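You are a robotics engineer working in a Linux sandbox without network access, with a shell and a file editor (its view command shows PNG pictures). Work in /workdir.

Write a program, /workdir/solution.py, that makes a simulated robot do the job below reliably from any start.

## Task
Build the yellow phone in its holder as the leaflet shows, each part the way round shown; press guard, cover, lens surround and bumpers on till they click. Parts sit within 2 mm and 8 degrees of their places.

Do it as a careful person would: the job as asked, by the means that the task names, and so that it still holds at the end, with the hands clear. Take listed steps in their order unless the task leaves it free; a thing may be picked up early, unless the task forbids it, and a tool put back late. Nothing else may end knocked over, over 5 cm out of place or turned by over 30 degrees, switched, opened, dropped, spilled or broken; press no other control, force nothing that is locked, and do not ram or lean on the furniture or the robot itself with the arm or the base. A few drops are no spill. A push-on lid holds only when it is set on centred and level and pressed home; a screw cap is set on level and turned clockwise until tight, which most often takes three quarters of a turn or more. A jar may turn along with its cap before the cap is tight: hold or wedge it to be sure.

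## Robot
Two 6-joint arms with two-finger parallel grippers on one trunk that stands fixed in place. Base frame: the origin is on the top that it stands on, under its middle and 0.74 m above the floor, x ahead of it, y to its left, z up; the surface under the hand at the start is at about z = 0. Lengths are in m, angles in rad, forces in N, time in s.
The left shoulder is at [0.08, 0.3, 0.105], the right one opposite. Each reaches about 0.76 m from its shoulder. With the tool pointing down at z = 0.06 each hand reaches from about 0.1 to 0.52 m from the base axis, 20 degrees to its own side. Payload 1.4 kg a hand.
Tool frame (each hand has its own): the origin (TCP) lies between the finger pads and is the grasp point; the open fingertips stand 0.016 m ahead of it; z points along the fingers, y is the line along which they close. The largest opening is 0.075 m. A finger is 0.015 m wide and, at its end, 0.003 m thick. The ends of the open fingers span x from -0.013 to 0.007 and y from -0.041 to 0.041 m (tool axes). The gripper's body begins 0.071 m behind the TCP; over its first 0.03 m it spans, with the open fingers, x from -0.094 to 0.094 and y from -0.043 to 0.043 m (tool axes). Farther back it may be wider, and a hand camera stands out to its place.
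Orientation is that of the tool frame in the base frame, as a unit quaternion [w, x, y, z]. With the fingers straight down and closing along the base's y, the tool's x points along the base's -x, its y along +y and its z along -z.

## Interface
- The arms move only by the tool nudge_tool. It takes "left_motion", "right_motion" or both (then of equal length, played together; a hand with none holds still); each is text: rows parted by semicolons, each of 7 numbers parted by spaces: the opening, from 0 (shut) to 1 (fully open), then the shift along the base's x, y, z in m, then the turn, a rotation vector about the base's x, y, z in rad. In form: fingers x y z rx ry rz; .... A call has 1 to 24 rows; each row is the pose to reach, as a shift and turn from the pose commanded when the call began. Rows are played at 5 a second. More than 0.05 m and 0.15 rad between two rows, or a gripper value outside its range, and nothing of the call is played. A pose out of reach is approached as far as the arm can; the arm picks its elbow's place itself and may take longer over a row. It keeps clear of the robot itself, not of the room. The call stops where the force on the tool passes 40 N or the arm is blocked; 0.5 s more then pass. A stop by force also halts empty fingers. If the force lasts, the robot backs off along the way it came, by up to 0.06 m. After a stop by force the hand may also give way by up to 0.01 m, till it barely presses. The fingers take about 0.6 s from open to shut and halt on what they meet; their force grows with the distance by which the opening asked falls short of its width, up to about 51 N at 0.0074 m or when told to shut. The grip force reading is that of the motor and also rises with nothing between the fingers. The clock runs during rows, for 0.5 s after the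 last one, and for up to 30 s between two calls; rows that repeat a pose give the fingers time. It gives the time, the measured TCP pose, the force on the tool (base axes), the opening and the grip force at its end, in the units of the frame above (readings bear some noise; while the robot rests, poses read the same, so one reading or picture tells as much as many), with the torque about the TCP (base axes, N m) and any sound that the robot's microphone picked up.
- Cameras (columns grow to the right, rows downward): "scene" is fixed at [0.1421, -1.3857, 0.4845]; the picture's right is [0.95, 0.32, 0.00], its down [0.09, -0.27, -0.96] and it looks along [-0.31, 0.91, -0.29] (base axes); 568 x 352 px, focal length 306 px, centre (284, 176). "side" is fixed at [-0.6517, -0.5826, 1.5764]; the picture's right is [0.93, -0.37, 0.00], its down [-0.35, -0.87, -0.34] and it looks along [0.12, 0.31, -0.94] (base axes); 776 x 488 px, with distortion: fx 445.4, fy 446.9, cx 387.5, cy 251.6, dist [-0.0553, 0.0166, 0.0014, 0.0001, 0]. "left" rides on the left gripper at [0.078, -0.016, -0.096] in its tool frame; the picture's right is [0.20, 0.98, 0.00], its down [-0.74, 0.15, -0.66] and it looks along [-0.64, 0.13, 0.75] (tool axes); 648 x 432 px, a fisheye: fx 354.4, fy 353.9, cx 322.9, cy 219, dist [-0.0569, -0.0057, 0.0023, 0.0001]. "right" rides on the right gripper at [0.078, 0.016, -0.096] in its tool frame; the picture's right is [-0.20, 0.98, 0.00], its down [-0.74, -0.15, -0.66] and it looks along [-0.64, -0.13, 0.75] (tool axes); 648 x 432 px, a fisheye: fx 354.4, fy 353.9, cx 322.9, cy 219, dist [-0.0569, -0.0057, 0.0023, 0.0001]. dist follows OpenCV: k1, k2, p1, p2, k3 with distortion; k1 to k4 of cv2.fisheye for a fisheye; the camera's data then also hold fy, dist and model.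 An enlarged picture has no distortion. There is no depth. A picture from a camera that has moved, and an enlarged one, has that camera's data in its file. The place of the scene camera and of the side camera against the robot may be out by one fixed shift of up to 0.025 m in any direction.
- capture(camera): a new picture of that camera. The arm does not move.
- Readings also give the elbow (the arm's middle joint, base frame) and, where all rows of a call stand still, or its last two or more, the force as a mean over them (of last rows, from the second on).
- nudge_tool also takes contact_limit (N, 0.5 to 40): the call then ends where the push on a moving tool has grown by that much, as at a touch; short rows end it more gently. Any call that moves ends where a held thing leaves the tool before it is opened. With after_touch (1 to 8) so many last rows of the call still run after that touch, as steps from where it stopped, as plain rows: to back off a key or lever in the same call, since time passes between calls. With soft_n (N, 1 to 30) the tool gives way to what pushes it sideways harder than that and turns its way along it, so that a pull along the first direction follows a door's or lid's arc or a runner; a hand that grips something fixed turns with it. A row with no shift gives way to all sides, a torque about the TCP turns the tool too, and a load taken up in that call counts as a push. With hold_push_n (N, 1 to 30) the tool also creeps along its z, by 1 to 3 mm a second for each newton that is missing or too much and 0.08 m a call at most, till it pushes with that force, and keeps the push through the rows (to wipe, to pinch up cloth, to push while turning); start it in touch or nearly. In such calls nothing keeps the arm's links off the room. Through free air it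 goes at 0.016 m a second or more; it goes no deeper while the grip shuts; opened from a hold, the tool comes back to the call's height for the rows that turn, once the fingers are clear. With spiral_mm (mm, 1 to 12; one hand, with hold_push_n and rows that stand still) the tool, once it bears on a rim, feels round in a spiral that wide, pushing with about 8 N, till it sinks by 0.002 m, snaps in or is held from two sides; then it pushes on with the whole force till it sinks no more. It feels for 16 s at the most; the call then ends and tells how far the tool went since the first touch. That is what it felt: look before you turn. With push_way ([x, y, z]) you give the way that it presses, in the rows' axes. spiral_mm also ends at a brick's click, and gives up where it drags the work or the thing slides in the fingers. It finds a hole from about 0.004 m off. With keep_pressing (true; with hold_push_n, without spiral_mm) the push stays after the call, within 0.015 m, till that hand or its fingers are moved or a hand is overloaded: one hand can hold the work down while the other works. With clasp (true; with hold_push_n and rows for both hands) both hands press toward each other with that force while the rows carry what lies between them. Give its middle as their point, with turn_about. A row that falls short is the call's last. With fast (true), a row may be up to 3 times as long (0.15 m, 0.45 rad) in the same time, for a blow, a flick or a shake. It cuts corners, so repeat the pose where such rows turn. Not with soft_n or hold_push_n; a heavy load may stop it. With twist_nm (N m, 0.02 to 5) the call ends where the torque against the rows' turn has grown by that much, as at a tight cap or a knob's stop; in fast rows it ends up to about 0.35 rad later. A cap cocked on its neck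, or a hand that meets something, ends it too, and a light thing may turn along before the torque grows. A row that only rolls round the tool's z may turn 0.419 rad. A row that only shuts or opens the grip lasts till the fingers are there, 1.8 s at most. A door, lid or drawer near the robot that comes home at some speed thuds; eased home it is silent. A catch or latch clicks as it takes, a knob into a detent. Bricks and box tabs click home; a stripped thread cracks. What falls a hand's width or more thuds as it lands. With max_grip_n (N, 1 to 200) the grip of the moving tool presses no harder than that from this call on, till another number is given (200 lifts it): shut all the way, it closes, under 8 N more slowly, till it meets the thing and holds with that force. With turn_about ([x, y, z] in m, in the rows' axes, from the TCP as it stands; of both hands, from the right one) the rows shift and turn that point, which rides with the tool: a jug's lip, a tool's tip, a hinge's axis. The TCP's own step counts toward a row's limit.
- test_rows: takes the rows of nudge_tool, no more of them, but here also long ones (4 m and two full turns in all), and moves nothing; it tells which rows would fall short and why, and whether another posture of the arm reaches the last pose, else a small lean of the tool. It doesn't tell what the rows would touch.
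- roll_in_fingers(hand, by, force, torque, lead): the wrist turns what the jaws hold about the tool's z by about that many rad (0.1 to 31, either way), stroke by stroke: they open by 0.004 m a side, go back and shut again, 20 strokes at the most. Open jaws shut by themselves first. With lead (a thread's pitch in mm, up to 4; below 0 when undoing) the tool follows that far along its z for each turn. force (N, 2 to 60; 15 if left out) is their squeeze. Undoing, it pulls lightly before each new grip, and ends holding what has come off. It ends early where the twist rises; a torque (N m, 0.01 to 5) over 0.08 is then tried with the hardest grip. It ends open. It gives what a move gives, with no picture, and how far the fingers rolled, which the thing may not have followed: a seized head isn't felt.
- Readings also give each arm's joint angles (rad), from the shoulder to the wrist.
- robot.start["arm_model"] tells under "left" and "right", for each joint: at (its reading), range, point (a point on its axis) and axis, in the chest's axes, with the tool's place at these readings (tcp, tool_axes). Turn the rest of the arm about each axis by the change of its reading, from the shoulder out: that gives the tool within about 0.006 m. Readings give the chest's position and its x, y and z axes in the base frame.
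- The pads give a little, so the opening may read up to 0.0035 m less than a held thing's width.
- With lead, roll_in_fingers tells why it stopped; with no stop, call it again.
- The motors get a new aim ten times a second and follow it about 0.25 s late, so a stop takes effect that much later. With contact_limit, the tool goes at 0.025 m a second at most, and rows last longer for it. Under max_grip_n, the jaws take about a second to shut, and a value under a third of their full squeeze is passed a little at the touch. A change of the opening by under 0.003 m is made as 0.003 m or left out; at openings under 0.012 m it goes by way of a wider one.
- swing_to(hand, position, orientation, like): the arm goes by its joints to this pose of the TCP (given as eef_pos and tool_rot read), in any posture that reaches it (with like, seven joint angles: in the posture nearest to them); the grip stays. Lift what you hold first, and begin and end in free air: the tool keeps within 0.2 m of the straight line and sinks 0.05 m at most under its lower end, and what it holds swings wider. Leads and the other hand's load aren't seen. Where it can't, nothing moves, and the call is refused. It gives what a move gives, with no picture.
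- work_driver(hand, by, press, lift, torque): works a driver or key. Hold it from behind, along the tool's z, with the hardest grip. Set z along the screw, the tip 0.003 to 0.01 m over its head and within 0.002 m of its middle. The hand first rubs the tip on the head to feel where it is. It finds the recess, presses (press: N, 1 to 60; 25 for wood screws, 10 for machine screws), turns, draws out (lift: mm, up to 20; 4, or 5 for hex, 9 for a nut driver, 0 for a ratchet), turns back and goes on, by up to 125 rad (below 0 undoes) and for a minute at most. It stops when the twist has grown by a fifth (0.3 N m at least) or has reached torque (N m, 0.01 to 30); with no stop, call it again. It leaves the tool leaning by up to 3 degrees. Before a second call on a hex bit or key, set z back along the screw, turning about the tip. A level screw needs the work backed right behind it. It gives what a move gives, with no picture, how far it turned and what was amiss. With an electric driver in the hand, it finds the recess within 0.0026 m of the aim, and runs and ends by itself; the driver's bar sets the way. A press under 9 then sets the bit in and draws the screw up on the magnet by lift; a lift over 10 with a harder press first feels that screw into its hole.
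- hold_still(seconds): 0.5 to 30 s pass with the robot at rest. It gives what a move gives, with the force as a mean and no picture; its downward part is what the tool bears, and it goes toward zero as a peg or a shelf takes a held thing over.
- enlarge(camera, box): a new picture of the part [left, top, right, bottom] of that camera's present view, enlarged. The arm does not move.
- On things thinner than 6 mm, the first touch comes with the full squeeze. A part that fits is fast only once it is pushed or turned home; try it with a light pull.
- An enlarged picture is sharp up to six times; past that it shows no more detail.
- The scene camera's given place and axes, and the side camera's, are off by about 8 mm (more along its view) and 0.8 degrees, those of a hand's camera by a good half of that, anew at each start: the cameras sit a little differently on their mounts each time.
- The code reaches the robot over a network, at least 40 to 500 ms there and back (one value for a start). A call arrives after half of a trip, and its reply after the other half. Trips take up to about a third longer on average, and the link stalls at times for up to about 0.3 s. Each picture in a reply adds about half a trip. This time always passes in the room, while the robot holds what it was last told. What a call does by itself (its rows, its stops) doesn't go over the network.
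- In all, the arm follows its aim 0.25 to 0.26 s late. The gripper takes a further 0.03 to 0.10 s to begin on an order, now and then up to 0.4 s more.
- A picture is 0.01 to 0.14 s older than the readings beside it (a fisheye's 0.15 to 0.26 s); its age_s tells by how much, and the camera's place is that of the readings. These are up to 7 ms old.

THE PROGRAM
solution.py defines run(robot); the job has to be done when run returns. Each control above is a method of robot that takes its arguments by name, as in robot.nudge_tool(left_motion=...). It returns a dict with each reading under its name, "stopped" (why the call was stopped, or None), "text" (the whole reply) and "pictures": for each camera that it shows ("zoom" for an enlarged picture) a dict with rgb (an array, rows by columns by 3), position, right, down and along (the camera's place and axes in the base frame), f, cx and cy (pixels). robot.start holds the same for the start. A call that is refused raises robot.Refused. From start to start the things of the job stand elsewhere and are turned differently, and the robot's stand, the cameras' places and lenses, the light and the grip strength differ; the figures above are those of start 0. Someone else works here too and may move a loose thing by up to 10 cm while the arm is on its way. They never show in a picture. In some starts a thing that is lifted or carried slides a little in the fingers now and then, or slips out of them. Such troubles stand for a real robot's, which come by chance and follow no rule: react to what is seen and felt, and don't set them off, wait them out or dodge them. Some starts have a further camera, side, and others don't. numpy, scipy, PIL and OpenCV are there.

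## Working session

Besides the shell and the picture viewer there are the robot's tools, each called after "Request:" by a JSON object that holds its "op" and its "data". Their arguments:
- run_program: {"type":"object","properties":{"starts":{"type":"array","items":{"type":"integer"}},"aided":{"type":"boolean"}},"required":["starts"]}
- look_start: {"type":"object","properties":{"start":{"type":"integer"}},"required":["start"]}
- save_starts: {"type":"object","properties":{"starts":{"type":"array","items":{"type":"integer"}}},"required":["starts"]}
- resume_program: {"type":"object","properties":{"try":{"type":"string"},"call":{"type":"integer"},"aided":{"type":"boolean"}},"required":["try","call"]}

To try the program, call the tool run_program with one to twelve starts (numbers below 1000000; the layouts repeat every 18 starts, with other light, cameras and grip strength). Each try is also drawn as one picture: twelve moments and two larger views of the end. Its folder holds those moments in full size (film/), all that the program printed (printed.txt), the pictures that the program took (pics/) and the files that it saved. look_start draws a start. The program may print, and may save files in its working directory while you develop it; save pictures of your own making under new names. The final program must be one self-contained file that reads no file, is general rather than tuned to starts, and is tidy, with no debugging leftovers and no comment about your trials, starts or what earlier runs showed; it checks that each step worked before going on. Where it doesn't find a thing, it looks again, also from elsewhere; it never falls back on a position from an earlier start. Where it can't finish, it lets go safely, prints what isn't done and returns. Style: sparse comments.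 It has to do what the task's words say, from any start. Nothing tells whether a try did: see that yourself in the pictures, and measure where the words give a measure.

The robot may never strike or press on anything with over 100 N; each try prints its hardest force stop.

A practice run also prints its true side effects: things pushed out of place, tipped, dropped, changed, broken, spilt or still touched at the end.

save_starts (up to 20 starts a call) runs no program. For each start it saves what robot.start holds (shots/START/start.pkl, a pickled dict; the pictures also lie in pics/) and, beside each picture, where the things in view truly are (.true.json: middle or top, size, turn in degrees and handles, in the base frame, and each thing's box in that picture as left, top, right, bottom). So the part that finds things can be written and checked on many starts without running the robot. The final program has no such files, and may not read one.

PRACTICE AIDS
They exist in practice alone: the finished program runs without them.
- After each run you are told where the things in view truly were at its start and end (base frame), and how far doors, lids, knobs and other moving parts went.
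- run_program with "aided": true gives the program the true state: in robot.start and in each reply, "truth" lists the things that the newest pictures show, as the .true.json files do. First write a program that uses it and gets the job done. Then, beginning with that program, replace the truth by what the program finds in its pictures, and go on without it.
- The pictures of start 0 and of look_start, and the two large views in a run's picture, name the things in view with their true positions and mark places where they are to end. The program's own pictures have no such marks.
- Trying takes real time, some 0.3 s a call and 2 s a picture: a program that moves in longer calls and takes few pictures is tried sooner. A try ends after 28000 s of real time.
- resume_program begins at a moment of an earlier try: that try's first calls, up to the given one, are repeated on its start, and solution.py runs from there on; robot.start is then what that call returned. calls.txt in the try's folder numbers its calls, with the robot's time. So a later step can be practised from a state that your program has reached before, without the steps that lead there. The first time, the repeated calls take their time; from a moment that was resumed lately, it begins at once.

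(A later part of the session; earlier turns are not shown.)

```bash
cd /workdir && cat src/e_arm.py src/f_locate.py
```

```text
TIP = pose(16.85 * Z)
OPEN = 75.0


def reading_pose(reply, side):
    w, x, y, z = reply[side + '_tool_rot']
    return pose(np.array(reply[side + '_eef_pos']) * 1000, Rotation.from_quat([x, y, z, w]).as_matrix()) @ TIP


class Chain:
    """The joints of one arm, as read. Works on stacks of postures too."""

    def __init__(self, start, side):
        m = {k: np.array(v) for k, v in start['arm_model'][side].items()}
        self.used = norm(m['axis']) > 0.5
        self.zero, self.limits = m['at'][self.used], m['range'][self.used]
        chest = np.array(start['chest position']) * 1000
        self.points, self.axes = m['point'][self.used] * 1000 + chest, unit(m['axis'][self.used])
        self.tool = pose(m['tcp'] * 1000 + chest, Rotation.from_matrix(m['tool_axes'].T).as_matrix()) @ TIP

    def forward(self, q):
        """The tool's pose and its Jacobian."""
        T = pose(np.zeros(q.shape[:-1] + (3,)))
        axes, points = [], []
        for i, (axis, point) in enumerate(zip(self.axes, self.points)):
            axes.append(T[..., :3, :3] @ axis)
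            points.append(T[..., :3, :3] @ point + T[..., :3, 3])
            R = turn(axis * (q[..., i:i + 1] - self.zero[i]))
            T = T @ pose(point - R @ point, R)
        T = T @ self.tool
        columns = [np.concatenate([np.cross(a, T[..., :3, 3] - p), a], -1) for a, p in zip(axes, points)]
        return T, np.stack(columns, -1)

    def inverse(self, T, q=None):
        """Joint angles for T, and whether they reach it."""
        if q is None:
            q = np.zeros(T.shape[:-2] + (6,)) + self.zero
            wrist = (T @ (inv(self.tool) @ np.r_[self.points[5], 1]))[..., :3] - self.points[0]
            bearing = np.arctan2(wrist[..., 1], wrist[..., 0])
            roll = np.arctan2(-T[..., 0, 1], T[..., 1, 1]) - bearing
            q[..., 0] = bearing * self.axes[0, 2]
            q[..., 5] = ((roll + np.pi) % (2 * np.pi) - np.pi) * np.sign(self.axes[5, 2])
        for _ in range(16):
            now, J = self.forward(q)
            scale = np.array([1, 1, 1, 200, 200, 200])
            miss, J = gap(T, now) * scale, J * scale[:, None]
            if abs(miss).max() < 0.005:
                break
            Jt = np.swapaxes(J, -1, -2)
            step = np.linalg.solve(Jt @ J + 4 * np.eye(6), Jt @ miss[..., None])[..., 0]
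            q = q + step * np.minimum(1, 0.4 / (abs(step).max(-1, keepdims=True) + 1e-9))
        return q, abs(miss).max(-1) < 0.1

    def margin(self, q):
        """The angle left to a joint's limit, to the stretched elbow or to the robot's own body."""
        T = self.forward(q)[0]
        hand = (T[..., None, :3, :] @ np.array([[0, 0, -20, 1], [94, 0, -105, 1], [-94, 0, -105, 1]])[..., None])[..., 0]
        room = np.minimum(norm(hand[..., :2] - self.points[0, :2]) - (120, 80, 80), norm(hand[..., :2]) - 120)
        room = np.maximum(room, hand[..., 2] - 200).min(-1)
        limits = np.minimum(q - self.limits[:, 0], self.limits[:, 1] - q).min(-1)
        return np.minimum(np.minimum(limits, room / 200), (q[..., 2] - 0.5) / 2)


class Arm:
    """One arm with its camera. Poses are true ones, in the work axes."""

    # Joint offsets, sag of the three pitch joints, the camera's turn on its mount, the base's shift.
    DOUBT = np.r_[8 * DEG, [3 * DEG] * 5, [4 * DEG / 1000] * 3, [0.4 * DEG] * 3, 40, 40, 2]

    def __init__(self, robot, side):
        self.robot, self.side = robot, side
        self.chain = Chain(robot.start, side)
        self.lens = {k: v for k, v in robot.start['pictures'][side].items() if k != 'rgb'}
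        self.lens_pose = inv(reading_pose(robot.start, side)) @ self.picture_pose(self.lens)
        self.base = pose()
        self.errors = np.zeros(len(self.DOUBT))
        self.sightings = []
        self.balance = [np.array([0.455, 1, 1.43])]
        self.local = np.zeros(6)
        self.grip = OPEN
        self.note(robot.start)
        self.aim = self.read

    @staticmethod
    def picture_pose(p):
        return pose(p['position'] * 1000, Rotation.from_matrix(np.c_[p['right'], p['down'], p['along']]).as_matrix())

    def note(self, reply):
        self.reply = reply
        joints = np.array(reply[self.side + '_joint angles'])[self.chain.used]
        self.read = reading_pose(reply, self.side)
        # The joints give the orientation more finely than the rounded quaternion.
        self.read[:3, :3] = self.chain.forward(joints)[0][:3, :3]
        self.q = self.chain.inverse(self.read, joints)[0]
        self.opening = reply[self.side + '_opening'] * 1000
        self.force = np.array(reply[self.side + '_ft_force'])

    def bend(self, q, errors):
        bend = np.zeros(q.shape) + errors[:6]
        bend[..., 1:4] += errors[6:9] * self.chain.forward(q)[1][..., 2, 1:4]
        return bend

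    def true_pose(self, q, errors):
        return self.base @ pose(errors[12:]) @ self.chain.forward(q + self.bend(q, errors))[0]

    def mount(self, errors):
        return pose(R=turn(errors[9:12])) @ self.lens_pose

    @property
    def tool(self):
        return shifted(self.true_pose(self.q, self.errors), self.local[:3], self.local[3:])

    @property
    def camera(self):
        return self.tool @ self.mount(self.errors)

    def joints_for(self, T):
        """The readings at which the tool truly is at T, and their margin to the limits."""
        T = inv(self.base @ pose(self.errors[12:])) @ shifted(T, -self.local[:3], -self.local[3:])
        true, reached = self.chain.inverse(T)
        q = true - self.bend(true - self.bend(true, self.errors), self.errors)
        return q, np.where(reached, self.chain.margin(q), -9)

    def calibrate(self):
        """Fits the arm's errors to the camera poses that were seen."""
        q, seen, weights = (np.array(column) for column in zip(*self.sightings))

        def misses(errors):
            tools = self.true_pose(q, errors)
            miss = weights @ gap(seen @ inv(self.mount(errors)), tools)[..., None]
            return np.r_[miss.ravel(), errors / self.DOUBT]

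        self.errors = least_squares(misses, self.errors, x_scale=self.DOUBT, loss='soft_l1', f_scale=2.5).x

    def play(self, path, grip=None, **options):
        """Plays read poses as rows, and keeps track of what is commanded."""
        grips = np.broadcast_to(self.grip if grip is None else grip, len(path))
        steps = gap(np.array(path) @ inv(TIP), self.aim @ inv(TIP)) / [1000, 1000, 1000, 1, 1, 1]
        rows = ';'.join(' '.join(f'{v:.5f}' for v in (g / OPEN, *s)) for g, s in zip(grips, steps))
        self.note(self.robot.nudge_tool(**{self.side + '_motion': rows}, **options))
        self.aim, self.grip = path[-1], grips[-1]
        off = gap(self.aim, self.read)
        whole = not (self.reply['stopped'] or 'out of reach' in self.reply['text']
                     or norm(off[:3]) > 25 or norm(off[3:]) > 0.08)
        if not whole:
            self.aim = self.read
        return whole

    def reading_for(self, T):
        q, margin = self.joints_for(T)
        if np.min(margin) < -0.02:
            raise Trouble(f'the {self.side} hand cannot reach {T[..., :3, 3].round()}')
        return self.chain.forward(q)[0]

    def line(self, T, grip=None, pace=30.0, rest=0, **options):
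        """A short straight move."""
        step = gap(self.reading_for(T), self.aim)
        n = int(np.clip(np.ceil(max(norm(step[:3]) / pace, norm(step[3:]) / 0.12)), 1, 24 - rest))
        path = [shifted(self.aim, *(step * k / n).reshape(2, 3)) for k in range(1, n + 1)]
        return self.play(path + path[-1:] * rest, grip, **options)

    def travel(self, T, grip=None, rest=1, as_read=False):
        """A move by the joints that sinks no lower than its ends."""
        self.local = np.zeros(6)
        goal = T if as_read else self.reading_for(T)
        for _ in range(4):
            q0, q1 = self.chain.inverse(self.aim, self.q)[0], self.chain.inverse(goal)[0]
            ends = self.true_pose(np.array([q0, q1]), self.errors)[:, 2, 3]
            share = np.linspace(0, 1, 200)
            q = q0 + (q1 - q0) * share[:, None]
            path = self.chain.forward(q)[0]
            path[:, 2, 3] += ends[0] + (ends[1] - ends[0]) * share - self.true_pose(q, self.errors)[:, 2, 3]
            steps = gap(path[1:] @ inv(TIP), path[:-1] @ inv(TIP))
            length = np.r_[0, np.cumsum(np.maximum(norm(steps[:, :3]) / 42, norm(steps[:, 3:]) / 0.13))]
            n = max(int(np.ceil(length[-1])), 1)
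            rows = list(path[np.searchsorted(length, length[-1] * np.arange(1, n) / n)]) + [goal] * (1 + rest)
            if self.play(rows[:20], grip) and len(rows) <= 20:
                return
        raise Trouble(f'the {self.side} hand did not get to {T[:3, 3].round()}')

    def circle(self, T, radii, rise=0.6, grip=None, **options):
        """Goes round T at the given radii; dying circles free the joints from their friction."""
        middle = self.reading_for(T)
        angles = np.arange(len(radii)) * np.pi / 2
        ways = np.c_[np.cos(angles), np.sin(angles), rise * np.cos(angles + 1)] * np.array(radii)[:, None]
        return self.play([shifted(middle, way) for way in ways], grip, **options)

    def fingers(self, grip, **options):
        return self.play([self.aim] * 2, grip, **options)

    def look(self, point=None, radius=40.0):
        """A picture of the whole view, or an enlarged one of so many mm round a point."""
        if point is None:
            return View(self.robot.capture(camera=self.side)['pictures'][self.side], self.camera)
        whole = View(self.lens, self.camera)
        size = np.array(self.robot.start['pictures'][self.side]['rgb'].shape[1::-1])
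        half = np.clip(radius * whole.f[0] / norm(point - whole.eye), 54, 200)
        middle = np.clip(whole.project(np.asarray(point, float)), half, size - half)
        area = [int(v) for v in (*(middle - half), *(middle + half))]
        return View(self.robot.enlarge(camera=self.side, box=area)['pictures']['zoom'], self.camera)

    def hand_solids(self, tool=None, margin=0.5):
        return placed(finger_solids(self.opening, margin), self.tool if tool is None else tool)

    def hand_hulls(self, tool):
        return [apply(tool, points) for points in finger_hulls(self.opening, 0.3)]

    def find_fingers(self):
        """Sets the camera's place on the hand from a picture of the open fingers."""
        view = self.look(self.tool[:3, 3], 58)
        view.T = self.lens_pose
        points, tangents, outward = finger_edges(OPEN)

        def edges(T):
            return (apply(T, points), tangents @ T[:3, :3].T, outward @ T[:3, :3].T, np.ones(len(points)),
                    lambda inner, _, outer: (outer - inner).mean(-1) * (inner.max(-1) < 150))

        fits = [Fit(view, edges, pose(shift), [4, 4, 4] + [0.45 * DEG] * 3, (6, 4, 2, 1, 0.6, 0.4), pose())
                for shift in (0 * X, 4 * X, -4 * X, 4 * Y, -4 * Y)]
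        best = max(fits, key=lambda fit: fit.support)
        if best.support > 0.7:
            self.lens_pose = inv(best.T) @ self.lens_pose
        return best.support > 0.7

    def fit_rig(self, view, doubt, reaches, trust=(1, 0.2, 0), covered=False, others=()):
        """The tool's pose that puts the rim, the mat's edge and its grid where the view shows them."""
        tool, hand = view.T @ inv(self.mount(self.errors)), finger_solids(self.opening, 0.7)

        def edges(A):
            T = A @ inv(tool)
            eye = apply(inv(T), view.eye)
            sets = rim_edges(eye, covered), mat_edges(eye), GRID
            rows = np.vstack([np.c_[s, np.full(len(s), k)] for k, s in enumerate(sets) if trust[k]])
            points = apply(T, rows[:, :3])
            rows = rows[view.inside(view.project(points)) & (unit(points - view.eye) @ view.T[:3, 2] > 0.65)]
            rows = rows[~hidden(rows[:, :3], eye, placed(hand, inv(T) @ tool) + list(others))]
            normals, kind = rows[:, 3:6] @ T[:3, :3].T, rows[:, 6].astype(int)
            return (apply(T, rows[:, :3]), np.cross(T[:3, 2], normals), normals, np.array(trust)[kind],
                    rig_contrast(kind))

        fit = Fit(view, edges, tool, doubt, reaches, grain=0.2 if trust[2] else 0)
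        fit.T = tool @ inv(fit.T) @ tool
        return fit

    def note_sighting(self, fit):
        """Adds a pose that was seen to the calibration."""
        play = np.diag([0.6, 0.6, 0.4, 0.12 * DEG, 0.12 * DEG, 0.12 * DEG]) ** 2
        seen = inv(fit.information + np.diag([1e-4] * 3 + [1] * 3))
        self.sightings.append((self.q, fit.T @ self.mount(self.errors), np.linalg.cholesky(inv(play + seen)).T))
        self.calibrate()


def find_phone(arm):
    """Candidates for the phone's pose in the present axes, from the yellow ring in a wide view."""
    view = arm.look()
    mm = 2.0
    colours, points, seen = view.from_above(arm.tool[:3, 3] * (1, 1, 0) + Z * RIM, (700, 700), mm)
    yellow = np.clip(yellowness(colours) / 60 - 0.5, 0, 1) * seen
    yellow = cv2.GaussianBlur(yellow.astype(np.float32), (0, 0), 1.2)
    grid = np.stack(np.mgrid[-45:46, -45:46, :1], -1).reshape(-1, 3) * mm
    found = []
    for yaw in np.arange(-90, 90, 6) * DEG:
        depth = clearance(grid @ turn(Z * yaw), [OUTER.planes()[:-2]]).reshape(91, 91)
        ring, beside = abs(depth + 2) < 4, (depth < -10) | (abs(depth - 12) < 4)
        match = cv2.filter2D(yellow, -1, ring / ring.sum() - beside / beside.sum(), borderType=cv2.BORDER_CONSTANT)
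        cell = np.unravel_index(match.argmax(), match.shape)
        found.append((match.max(), pose(points[cell] * (1, 1, 0), turn(Z * yaw))))
    return view, [T for _, T in sorted(found, key=lambda f: -f[0])[:4]]


def facing(arm, point, height, roll=0.0, leans=(0, 0.2, -0.25, 0.4, -0.5, 0.6, 0.8)):
    """A tool pose that points at the point from that far, leaning no more than the reach needs."""
    way = point - apply(arm.base, arm.chain.points[0])
    bearing = turn(Z * np.arctan2(way[1], way[0]))
    R = bearing @ turn(-Y * np.array(leans)[:, None]) @ turn(Z * roll) @ DOWN
    poses = pose(point - R[:, :, 2] * height, R)
    good = np.flatnonzero(arm.joints_for(poses)[1] > 0.08)
    return poses[good[0]] if len(good) else None


def park(arm):
    out = 1 if arm.side == 'left' else -1
    arm.travel(pose((240, 420 * out, 140), turn(Z * 0.6 * out) @ DOWN), rest=0, as_read=True)


def settle_in(arm):
    """Finds the phone, and learns where the arm, its camera and its fingers truly are."""
    out = 1 if arm.side == 'left' else -1
    reaches = (12, 8, 5, 3, 1.5, 1, 0.7)
    fingers_found = False
    for x, y, yaw in ((270, 110, -0.65), (300, 250, -0.2), (200, 20, -1.0), (380, 150, -0.4)) * 2:
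        arm.travel(pose((x, y * out, 130), turn(Z * yaw * out) @ DOWN), OPEN)
        fingers_found = fingers_found or arm.find_fingers()
        view, candidates = find_phone(arm)
        fits = []
        for T in candidates:
            arm.base = inv(T)
            view.T = arm.camera
            fits.append((arm.fit_rig(view, [15] * 3 + [4 * DEG] * 3, reaches), arm.base))
        fit, arm.base = max(fits, key=lambda f: f[0].count)
        if fingers_found and fit.support > 0.7 and fit.count > 150:
            break
        arm.base = pose()
    else:
        raise Trouble(f'the {arm.side} hand did not find the phone')
    whole = fit.T @ inv(arm.read)
    spin = turn(Z * np.arctan2(whole[1, 0], whole[0, 0]))
    arm.base = pose((fit.T[:3, 3] - spin @ arm.read[:3, 3]) * (1, 1, 0), spin)
    arm.note_sighting(fit)
    for y, height, roll, lean in ((30, 50, 0, 0.45), (40, 50, 1.2, 0), (40, 45, 0, 0), (20, 55, -1.2, 0)):
        T = facing(arm, np.array([0, y * out, RIM]), height, roll, lean + np.array([0, 0.2, 0.4]))
        if T is not None:
            arm.travel(T)
            fit = arm.fit_rig(arm.look(), [6] * 3 + [1.5 * DEG] * 3, reaches)
            if fit.support > 0.7:
                arm.note_sighting(fit)
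```

```bash
cd /workdir && cat src/g_parts.py src/h_bench.py src/i_sight.py
```

```text
DARK, SLATE, SILVER, MIRROR, PALE, WHITE, RED, ORANGE, AMBER, GOLD, GREEN, NAVY = range(1, 13)
COVER_TOP = LEDGE + 3
STUDS = [(23.6 * i, 60 * j) for j in (1, -1) for i in (1, -1)]


class Kind:
    """A kind of part. Its own axes are those it has in the phone, from the middle of its underside."""

    def __init__(self, name, places, symmetry, blocks, clicks=False, walls=None):
        self.name, self.symmetry, self.clicks = name, symmetry, clicks
        self.places = [pose(p) for p in places]
        self.body = blocks[0]
        self.size = np.r_[2 * self.body.half, max(b.z[1] for b in blocks)]
        self.radius = norm(self.body.half)
        self.middle = Z * self.size[2] / 2
        self.chunky = self.size[2] > 0.3 * self.size[:2].min()
        self.step = np.clip(self.radius / 16, 0.6, 1.5)
        self.shape = Shape(blocks, self.step, np.clip(self.radius / 7, 1.1, 2.6), walls)
        self.sparse = Shape(blocks, 9, self.radius / 4.5, walls).faces
        self.colours = sorted({b.colour for b in blocks if b.colour})
        self.hull = np.vstack([b.hull() for b in blocks])


def disc(diameter, z, colour, **more):
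    return Block((diameter, diameter), z, colour, corner=diameter / 2, **more)


LOGIC = Kind('logic board', [(0, 34.43, FLOOR)], 1, [
    Block((54.6, 25), (0, 1.2), GREEN, corner=1),
    Block((22, 23), (1.2, 3), SILVER, at=(15.2, 0), side=MIRROR), Block((6, 22.8), (1.2, 3), DARK, at=(-22, 0)),
    Block((12.6, 12.6), (1.2, 3), DARK, at=(-4.8, 5)), Block((8, 8), (1.2, 3), DARK, at=(-8, -7.5))])
BLUE = Kind('blue camera', [(-8.75, 56.95, FLOOR)], 4, [
    Block((12, 12), (0, 6.4), NAVY, bevel=0.3), disc(8.4, (6.4, 8.1), DARK, bevel=0.2)])
LARGE = Kind('large camera', [(7.27, 56.95, FLOOR)], 4, [
    Block((15, 15), (0, 5.8), SILVER, bevel=0.3, side=MIRROR), disc(11.1, (5.8, 7.5), DARK, bevel=0.2)])
EARPIECE = Kind('earpiece', [(-22.21, 56.95, FLOOR)], 2, [
    Block((10, 15), (0, 5.55), RED, bevel=0.3), Block((5.1, 10.1), (5.55, 5.55), DARK, corner=2.55)])
SELFIE = Kind('selfie camera', [(22.27, 56.95, FLOOR)], 4, [
    Block((10, 10), (0, 5.65), AMBER, bevel=0.3), Block((7.5, 7.5), (5.65, 6.1), GOLD)])
PORT = Kind('port board', [(0, -53.59, FLOOR)], 1, [
    Block((16, 21), (0, 1.05), GREEN, corner=1), Block((12, 4), (1.05, 3), DARK, at=(0, 6.5)),
    Block((8.7, 7.2), (1.05, 4.05), SILVER, at=(0, -6.2), corner=1.2, bevel=0.8, side=MIRROR)])
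SPEAKER = Kind('loudspeaker', [(18.88, -53.59, FLOOR)], 2, [
    Block((16.4, 21), (0, 7.1), DARK, bevel=0.4), Block((10.1, 14.1), (7.1, 7.1), PALE, corner=2)])
MOTOR = Kind('vibration motor', [(-19.01, -53.59, FLOOR)], 2, [
    Block((9, 16), (0, 5.35), SILVER, bevel=0.4, side=MIRROR), Block((8.8, 5.1), (5.35, 5.35), WHITE)])
GUARD = Kind('guard', [(0, 34.43, PARTITION)], 2, [Block((55, 28.1), (0, 3.5), WHITE, corner=1.6)] + [
    Block((2.35, 16), (3.5, 3.5), None, at=(x, 0), corner=1.17) for x in (-15, -5, 5, 15)], clicks=True)
BATTERY = Kind('battery', [(0, -10.55, FLOOR)], 1, [
    Block((54.6, 60), (0, 7.6), DARK, bevel=0.3), Block((54, 6.7), (7.6, 7.6), ORANGE, at=(0, 26.35))])
COVER = Kind('cover', [(0, 0, LEDGE)], 1, [
    Block((59.4, 133.9), (0, 3), SLATE, corner=5.3), Block((28, 13), (3, 5), DARK, at=(0, 55.1), corner=3)] + [
    disc(4.9, (3, 5), SILVER, at=at, bevel=0.4) for at in STUDS], clicks=True)
SURROUND = Kind('lens surround', [(0, 55.1, COVER_TOP)], 2, [
    Block((33.9, 18.8), (0, 3.45), SILVER, corner=5.3, side=MIRROR),
    Block((28.9, 13.8), (0, 3.45), None, corner=3.3, hollow=True)], clicks=True, walls=[
    box(-13, 13, 6.9, 9.4, 0, 3.45), box(-13, 13, -9.4, -6.9, 0, 3.45),
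    box(14.45, 16.95, -5.5, 5.5, 0, 3.45), box(-16.95, -14.45, -5.5, 5.5, 0, 3.45)])
BUMPER = Kind('bumper', [(*at, COVER_TOP) for at in STUDS], 0, [
    disc(10.45, (0, 4.95), ORANGE), disc(8.2, (4.95, 5.8), ORANGE, bevel=0.3)], clicks=True)
ORDER = [LOGIC, BLUE, LARGE, EARPIECE, SELFIE, PORT, SPEAKER, MOTOR, GUARD, BATTERY, COVER, SURROUND] + [BUMPER] * 4
KINDS = list(dict.fromkeys(ORDER))


class Part:
    def __init__(self, kind, T):
        self.kind, self.T, self.seated = kind, T, False

    @property
    def middle(self):
        return apply(self.T, self.kind.middle)

    @property
    def solids(self):
        return placed(self.kind.shape.solids, self.T)

    @property
    def bottom(self):
        return apply(self.T, self.kind.hull)[:, 2].min()


class Relief:
    """The height of everything that is in the hands' way, on a fine grid."""

    CORNER, CELL = np.array([-400, -520]), 0.5

    def __init__(self, z=None):
        self.z = np.zeros((1800, 2080), np.float32) if z is None else z.copy()

    def paint(self, points, height, cut=False):
        cells = (points[:, :2] - self.CORNER) / self.CELL - 0.5
        low = np.clip(cells.min(0).astype(int) - 1, 0, None)
        area = self.z[low[0]:int(cells[:, 0].max()) + 2, low[1]:int(cells[:, 1].max()) + 2]
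        if area.size:
            mask = np.zeros(area.shape, np.uint8)
            cv2.fillConvexPoly(mask, cv2.convexHull((16 * (cells - low)[:, ::-1]).astype(np.int32)), 1, shift=4)
            area[mask > 0] = height if cut else np.maximum(area[mask > 0], height)

    def add(self, part):
        for block in part.kind.shape.blocks:
            if block.z[1] > block.z[0] and not block.hollow:
                points = apply(part.T, block.hull())
                self.paint(points, points[:, 2].max())

    def at(self, points):
        cells = ((points[..., :2] - self.CORNER) / self.CELL).astype(int)
        return self.z[np.clip(cells[..., 0], 0, len(self.z) - 1), np.clip(cells[..., 1], 0, self.z.shape[1] - 1)]

    def lift(self, poses, points):
        """How far the points, carried by each pose, have to rise to be clear."""
        points = points @ np.swapaxes(poses[..., :3, :3], -1, -2) + poses[..., None, :3, 3]
        return (self.at(points) - points[..., 2]).max(-1)


class Bench:
    """What is known of the work place."""

    def __init__(self):
        self.parts, self.stands, self.leaflet = [], [], None
        self.fixed = Relief()
        self.fixed.paint(MAT.hull(), MAT_TOP)
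        for block in HOLDER + [OUTER]:
            self.fixed.paint(block.hull(), block.z[1])
        self.fixed.paint(INNER.hull(), LEDGE, cut=True)
        self.fixed.paint(BAY.hull(), PARTITION, cut=True)
        for kind in (LOGIC, BATTERY):
            self.fixed.paint(apply(kind.places[0], kind.hull * 0.95), FLOOR, cut=True)

    def add_leaflet(self, foot):
        """The leaflet leans back from its foot, away from the robot."""
        self.leaflet = apply(foot, [(LEAFLET_LEAN * max(z - LEAFLET_FOOT, 0), y, z)
                                    for z in np.linspace(0, 265, 40) for y in (-214, 214)])
        for depth in np.arange(0, 190, 1.0):
            self.fixed.paint(apply(foot, [(x, y, 0) for x in (depth - 0.5, 200) for y in (-216, 216)]),
                             LEAFLET_FOOT + 1.04 * depth / LEAFLET_LEAN + 1)

    def add_stand(self, part):
        """A flat part that lies raised has two bars under it, which stay."""
        size = part.kind.size[:2]
        long = size == size.max()
        for end in (0.29, -0.29):
            bar = Block(np.where(long, 5, size + (8 if part.kind is SURROUND else -5)), (MAT_TOP - STAND, 0), None,
                        at=long * size * end)
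            self.stands.append(apply(part.T, bar.hull()))
            self.fixed.paint(self.stands[-1], STAND)

    def relief(self, *without):
        relief = Relief(self.fixed.z)
        for part in self.parts:
            if part not in without:
                relief.add(part)
        return relief

    def solids(self, near, reach, *without):
        """What may hide things round a point."""
        solids = [s for part in self.parts if part not in without
                  and norm(part.middle[:2] - near[:2]) < reach + part.kind.radius for s in part.solids]
        if OUTER.covers(near[None])[0] and near[2] < COVER_TOP:
            solids += WALLS
        return solids + [MAT.planes()] * int(near[2] < MAT_TOP - 1)

    def scenery(self, without):
        """Known things as corner points, their colours, and whether they hide all that came before."""
        greys = [DARK, SLATE, SILVER, PALE, WHITE]
        if self.leaflet is not None:
            yield self.leaflet, ALL_COLOURS, False
        for points in self.stands + [block.hull() for block in HOLDER]:
            yield points, greys[2:], False
        yield OUTER.hull(), greys + [ORANGE, AMBER, GOLD], False
        yield BAY.hull()[:4], greys, True
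        for kind in (LOGIC, BATTERY):
            yield apply(kind.places[0], kind.body.hull()[:4] * 0.8), greys[2:], True
        for part in sorted(self.parts, key=lambda part: part.middle[2]):
            if part not in without:
                yield apply(part.T, part.kind.hull), part.kind.colours + [SILVER] * (part.kind is BATTERY), False
                if part.kind is COVER:
                    yield apply(part.T, COVER.body.hull() * 0.7), [SLATE, DARK], True


# Per colour: log brightness against the mat's, log red / green, log blue / green; then their spreads.
TINTS = np.array([
    (-0.05, -0.72, 0.34, 0.35, 0.07, 0.05), (-0.85, -0.06, 0.05, 0.22, 0.07, 0.08), (-0.45, -0.07, 0.05, 0.2, 0.05, 0.05),
    (0.27, -0.05, 0.02, 0.25, 0.05, 0.045), (0.12, 0.04, -0.12, 0.35, 0.035, 0.035), (0.0, -0.03, 0.01, 0.17, 0.05, 0.045),
    (0.47, -0.02, -0.01, 0.18, 0.04, 0.04), (-0.28, 0.82, -0.03, 0.22, 0.15, 0.12), (-0.1, 0.52, -0.95, 0.25, 0.09, 0.24),
    (-0.2, 0.36, -0.68, 0.25, 0.08, 0.2), (-0.12, 0.19, -0.8, 0.25, 0.06, 0.16), (-0.52, -0.92, -0.42, 0.25, 0.17, 0.1),
    (-0.43, -0.48, 0.64, 0.25, 0.1, 0.1)])
BLUE_MAT, TABLE = 0, MIRROR
ALL_COLOURS = range(len(TINTS))


def tint_density(tint, colour, side):
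    """The log density of a colour; side faces are darker, and bluer above the mat."""
    mean, spread = TINTS[colour, :3], np.diag(TINTS[colour, 3:] ** 2)
    if side:
        bounce = np.array([-0.06, -0.19, 0.14])
        mean, spread = mean + bounce - 0.42 * X, 1.3 * spread + np.outer(bounce, bounce)
    root = np.linalg.cholesky(inv(spread)).T
    far = cv2.transform(tint, np.c_[root, -root @ mean])
    return np.float32(np.log(np.linalg.det(root))) - 4.5 * np.log1p(cv2.transform(far * far, np.ones((1, 3)) / 6))


def measure_tint(view, balance):
    """Brightness and colour of each pixel, freed from the light; the mat in view updates the balance."""
    rgb = view.smooth(0.7)
    small = rgb[4::8, 4::8]
    r, g, b = np.moveaxis(small, -1, 0) + 1
    mat = (g > 1.6 * r) & (b > 1.12 * g) & (b < 1.7 * g) & (g > 40) & (b < 250)
    if mat.sum() > 300:
        balance.append(np.median(small[mat] / g[mat, None], 0))
    gains = ((0.455, 1, 1.43) / np.median(balance, 0)).astype(np.float32)
    r, g, b = np.moveaxis(small * gains, -1, 0) + 1
    table = (abs(r / g - 1.04) < 0.05) & (abs(b / g - 0.88) < 0.05)
    weight = (mat | table).astype(np.float32) + 1e-6
    light = np.log(g / np.where(table, 1.19, 1)).astype(np.float32)
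    overall = (light * weight).sum() / weight.sum()
    near = [cv2.GaussianBlur(a, (0, 0), 7) for a in (weight * (light - overall), weight)]
    light = cv2.resize(overall + near[0] / (near[1] + 0.05), rgb.shape[1::-1])
    logs = np.log(rgb * gains * (120 / np.exp(light))[..., None] + 8) - np.float32(np.log(128))
    return cv2.transform(logs, np.array([[1 / 3] * 3, [1, -1, 0], [0, -1, 1]]))


def fit_part(view, kind, T, doubt, reaches, others=(), prior=None):
    def edges(T):
        points, tangents, outward, rim, _ = kind.shape.visible_edges(T, view.eye, others)
        return points, tangents, outward, np.where(rim, 1, 0.5), lambda inner, _, outer: norm(
            (inner - outer) * np.sqrt(200 / (inner + outer + 20).mean(-1, keepdims=True)))

    return Fit(view, edges, T, doubt, reaches, prior)


def doubt_in(T, shifts, turns):
    """A covariance from spreads (mm, degrees) along the axes of T."""
    R = np.kron(np.eye(2), T[:3, :3])
    return R * np.r_[shifts, np.array(turns) * DEG] ** 2 @ R.T


def attitudes(kind, leaning):
    """Orientations to try for a part, each with the number of the side that it lies on."""
    if leaning:
        k = np.arange(90) + 0.5
        tips = np.arccos(1 - k / 45)[:, None] * np.c_[np.cos(2.4 * k), np.sin(2.4 * k), 0 * k]
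        spins = np.arange(0, 360 / (kind.symmetry or 360), 15) * DEG
        R = (turn(tips)[:, None] @ turn(Z * spins[:, None])).reshape(-1, 3, 3)
        return R, np.digitize(R[:, 2, 2], (-0.75, -0.3, 0.3, 0.75))
    sides = [(0 * X, kind.symmetry or 360), (np.pi * X, kind.symmetry or 360)]
    if kind.chunky:
        sides += [(np.pi / 2 * axis, 1) for axis in (X, Y)[:1 + (kind.symmetry == 2)]]
    step = 10 if kind.radius < 20 else 5
    rows = [(turn(Z * yaw * DEG) @ turn(tip), i) for i, (tip, n) in enumerate(sides) for yaw in np.arange(0, 360 / n, step)]
    return np.array([R for R, _ in rows]), np.array([i for _, i in rows])


class Sight:
    """Looks for parts in a view, against what is known to be there already."""

    def __init__(self, view, arm, bench, without=()):
        self.view, self.bench, self.without = view, bench, without
        self.relief = bench.relief(*without)
        self.hand = arm.hand_solids(view.T @ inv(arm.mount(arm.errors)))
        self.known = np.zeros(view.rgb.shape[:2], np.uint16)
        for points, colours, alone in bench.scenery(without):
            self.mark(points, colours, alone)
        for points in arm.hand_hulls(view.T @ inv(arm.mount(arm.errors))):
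            self.mark(points, ALL_COLOURS)
        tint = measure_tint(view, arm.balance)
        self.density = np.array([[tint_density(tint, c, side) for c in ALL_COLOURS] for side in (0, 1)])
        self.weigh()

    def mark(self, points, colours, alone=False):
        """Notes the colours that a known thing brings into the picture."""
        points = points[unit(points - self.view.eye) @ self.view.T[:3, 2] > 0.1]
        if len(points) > 2:
            mask = np.zeros(self.known.shape, np.uint8)
            cv2.fillConvexPoly(mask, cv2.convexHull(self.view.project(points).astype(np.int32)), 1)
            mask = (mask if alone else cv2.dilate(mask, np.ones((7, 7), np.uint8))) > 0
            self.known[mask] = sum(1 << c for c in set(colours)) | self.known[mask] * (not alone)

    def weigh(self):
        ground = np.maximum(self.density[0, [BLUE_MAT, TABLE]].max(0), 0.5)
        for c in ALL_COLOURS:
            ground = np.where(self.known & (1 << c), np.maximum(ground, self.density[:, c].max(0)), ground)
        self.evidence = np.clip((self.density - ground) / 3, -1, 1)
        self.evidence[:, :, self.known == sum(1 << c for c in ALL_COLOURS)] = 0
        self.evidence[:, 0] = self.evidence[1, MIRROR] = 0
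        self.evidence[0, MIRROR] = self.evidence[0, SILVER]
        self.evidence[..., [0, -1], :] = self.evidence[..., [0, -1]] = 0

    def agree(self, colours, up, uv):
        """The evidence for colours at pixels."""
        h, w = self.known.shape
        u, v = np.clip(uv[..., 0] + 0.5, 0, w - 1).astype(int), np.clip(uv[..., 1] + 0.5, 0, h - 1).astype(int)
        return self.evidence.ravel()[(((up < 0.55) * len(TINTS) + colours) * h + v) * w + u]

    def clues(self, kind, middle, size):
        """Points whose surroundings show the colours of a part."""
        axes = [np.arange(-s / 2, s / 2, 1.5) for s in size]
        points = np.stack(np.meshgrid(*axes, [0], indexing='ij'), -1)[:, :, 0] + (*middle[:2], MAT_TOP + 4)
        best = self.evidence[:, kind.colours].max((0, 1))
        found = np.maximum(sample(cv2.blur(best, (3, 3)), self.view.project(points)), 0) * self.view.sees(points)
        mean = cv2.GaussianBlur(found.astype(np.float32), (0, 0), kind.radius / 3.3)
        peak = (mean == cv2.dilate(mean, np.ones((int(kind.radius) // 2 * 2 + 1,) * 2))) & (mean > 0.12)
        alone = mean - cv2.GaussianBlur(mean, (0, 0), kind.radius / 1.2)
        return points[peak & (alone > 0.05)][np.argsort(-alone[peak & (alone > 0.05)])]

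    def rests(self, kind, point, R):
        """The poses on the ray through a point in which a part, turned by R, rests on something."""
        under = -((kind.hull - kind.middle) @ R[2]).min()
        levels = np.arange(32, -1, -0.25)
        ray = (point - self.view.eye) / (point - self.view.eye)[2]
        ground = self.relief.at(point + ray * (levels + under - point[2])[:, None])
        levels = set(ground[abs(ground - levels) < 0.2])
        if MAT_TOP in levels and not kind.chunky and R[2, 2] > 0.99:
            levels.add(STAND)
        return [pose(point + ray * (z + under - point[2]) - R @ kind.middle, R) for z in levels]

    def guesses(self, kind, point, spread, leaning=False):
        """The poses near a point that fit the colours best, one for each side that the part may lie on."""
        R, sides = attitudes(kind, leaning)
        faces, ray = kind.sparse, unit(self.view.eye - point)
        normals = faces[:, 3:6] @ np.swapaxes(R, 1, 2)
        weight = faces[:, 6] * np.maximum(normals @ ray, 0)
        shown = np.argsort(-weight, 1)[:, :len(faces) * 6 // 10]
        uv = self.view.project((faces[shown, :3] - kind.middle) @ np.swapaxes(R, 1, 2) + point)
        weight, up = np.take_along_axis(weight, shown, 1), np.take_along_axis(normals[..., 2], shown, 1)
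        n = 2 if leaning else 4
        steps = np.stack(np.mgrid[-n:n + 1, -n:n + 1], -1).reshape(-1, 2) * spread / n @ self.view.T[:3, :2].T
        shifts = self.view.project(point + steps) - self.view.project(point)
        scores = np.array([(weight * self.agree(faces[shown, 7].astype(int), up, uv + s)).sum(1) for s in shifts])
        found = []
        for side in set(sides):
            k, m = np.unravel_index(np.where(sides == side, scores, -1e9).argmax(), scores.shape)
            found.append((scores[k, m], scores[k, m] / weight[m].sum(), point + steps[k], R[m]))
        return sorted(found, key=lambda f: -f[0])

    def judge(self, kind, T, doubt, reaches, others=()):
        """A part fitted to the edges, with how much of the picture it explains and how well."""
        others = self.hand + self.bench.solids(T[:3, 3], 25 + kind.radius, *self.without) + list(others)
        fit = fit_part(self.view, kind, T, doubt, reaches, others)
        part = Part(kind, fit.T)
        points, area, colours, up = kind.shape.visible_faces(fit.T, self.view.eye, others)
        uv = self.view.project(points)
        area = area * self.view.inside(uv)
        colour = area @ self.agree(colours, up, uv)
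        part.share, part.support = colour / (area.sum() + 0.2 * np.prod(kind.size[:2])), fit.support
        part.worth = colour + 2.5 * fit.count * kind.step * (2 * fit.support - 1 + 0.4)
        part.covariance = fit.covariance
        return part

    def lying(self, kind, point, spread):
        """The best fits of a part that lies flat near a point."""
        found = self.guesses(kind, point, spread)
        doubt = doubt_in(pose(), (2, 2, 0.3), (0.3, 0.3, 6))
        return [self.judge(kind, T, doubt, (1 + spread / 4, 1.2, 0.7, 0.4)) for score, share, middle, R in found
                if share > 0.08 and score > 0.5 * found[0][0] for T in self.rests(kind, middle, R)]

    def leaning(self, kind, point, spread):
        doubt = doubt_in(pose(), (3, 3, 3), (12, 12, 12))
        return [self.judge(kind, pose(middle - R @ kind.middle, R), doubt, (2, 1.5, 1, 0.7, 0.4))
                for _, share, middle, R in self.guesses(kind, point, spread, True) if share > 0.08]


def find_leaflet(views):
    """The pose of the leaflet's foot, where the paper begins behind the mat, or None."""
    steps, count = 0, 0
    for view in views:
        colours, points, seen = view.from_above((225, 0, LEAFLET_FOOT), (110, 640), 1.0)
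        light = np.log(colours[..., 0] + 10)
        seen = seen[4:] & seen[:-4] & (norm(points[4:] - view.eye) < 400)
        steps += np.clip(light[4:] - light[:-4], -0.1, 0.3) * (colours[:-4, :, 2] < 1.15 * colours[:-4, :, 0]) * seen
        count += seen
    steps = (steps - 0.1 * count) / np.maximum(count, 1)
    best = 20, None
    for slope in np.arange(-0.1, 0.1, 0.004):
        rows = np.arange(len(steps))[:, None] + (slope * points[0, :, 1]).round().astype(int)
        sums = np.take_along_axis(steps, np.clip(rows, 0, len(steps) - 1), 0).cumsum(1)
        score = sums[:, 420:] - sums[:, :-420]
        score[np.argmax(score.max(1) > 0.6 * score.max()) + 3:] = 0
        i, j = np.unravel_index(score.argmax(), score.shape)
        if score[i, j] > best[0]:
            foot = pose((points[i + 2, 0, 0], 0, 0), turn(-Z * slope))
            best = score[i, j], foot @ pose(Y * points[0, j + 210, 1])
    return best[1]


def overlap(a, b):
    """Whether two found parts claim the same room."""
    def inside(p, q):
        return (abs(apply(inv(p.T), q.middle) - p.kind.middle) < p.kind.middle + p.kind.size * (0.5, 0.5, 0) + 4).all()
    return inside(a, b) or inside(b, a)


def sift(sight, kinds, middle, size):
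    """All fits of these kinds of part that a view suggests."""
    found = []
    for kind in kinds:
        for point in sight.clues(kind, middle, size)[:6 if kind.radius < 15 else 2]:
            found += sight.lying(kind, point, 3 + kind.radius / 4)
    return [part for part in found if part.share > 0.1 and part.support > 0.25]
```

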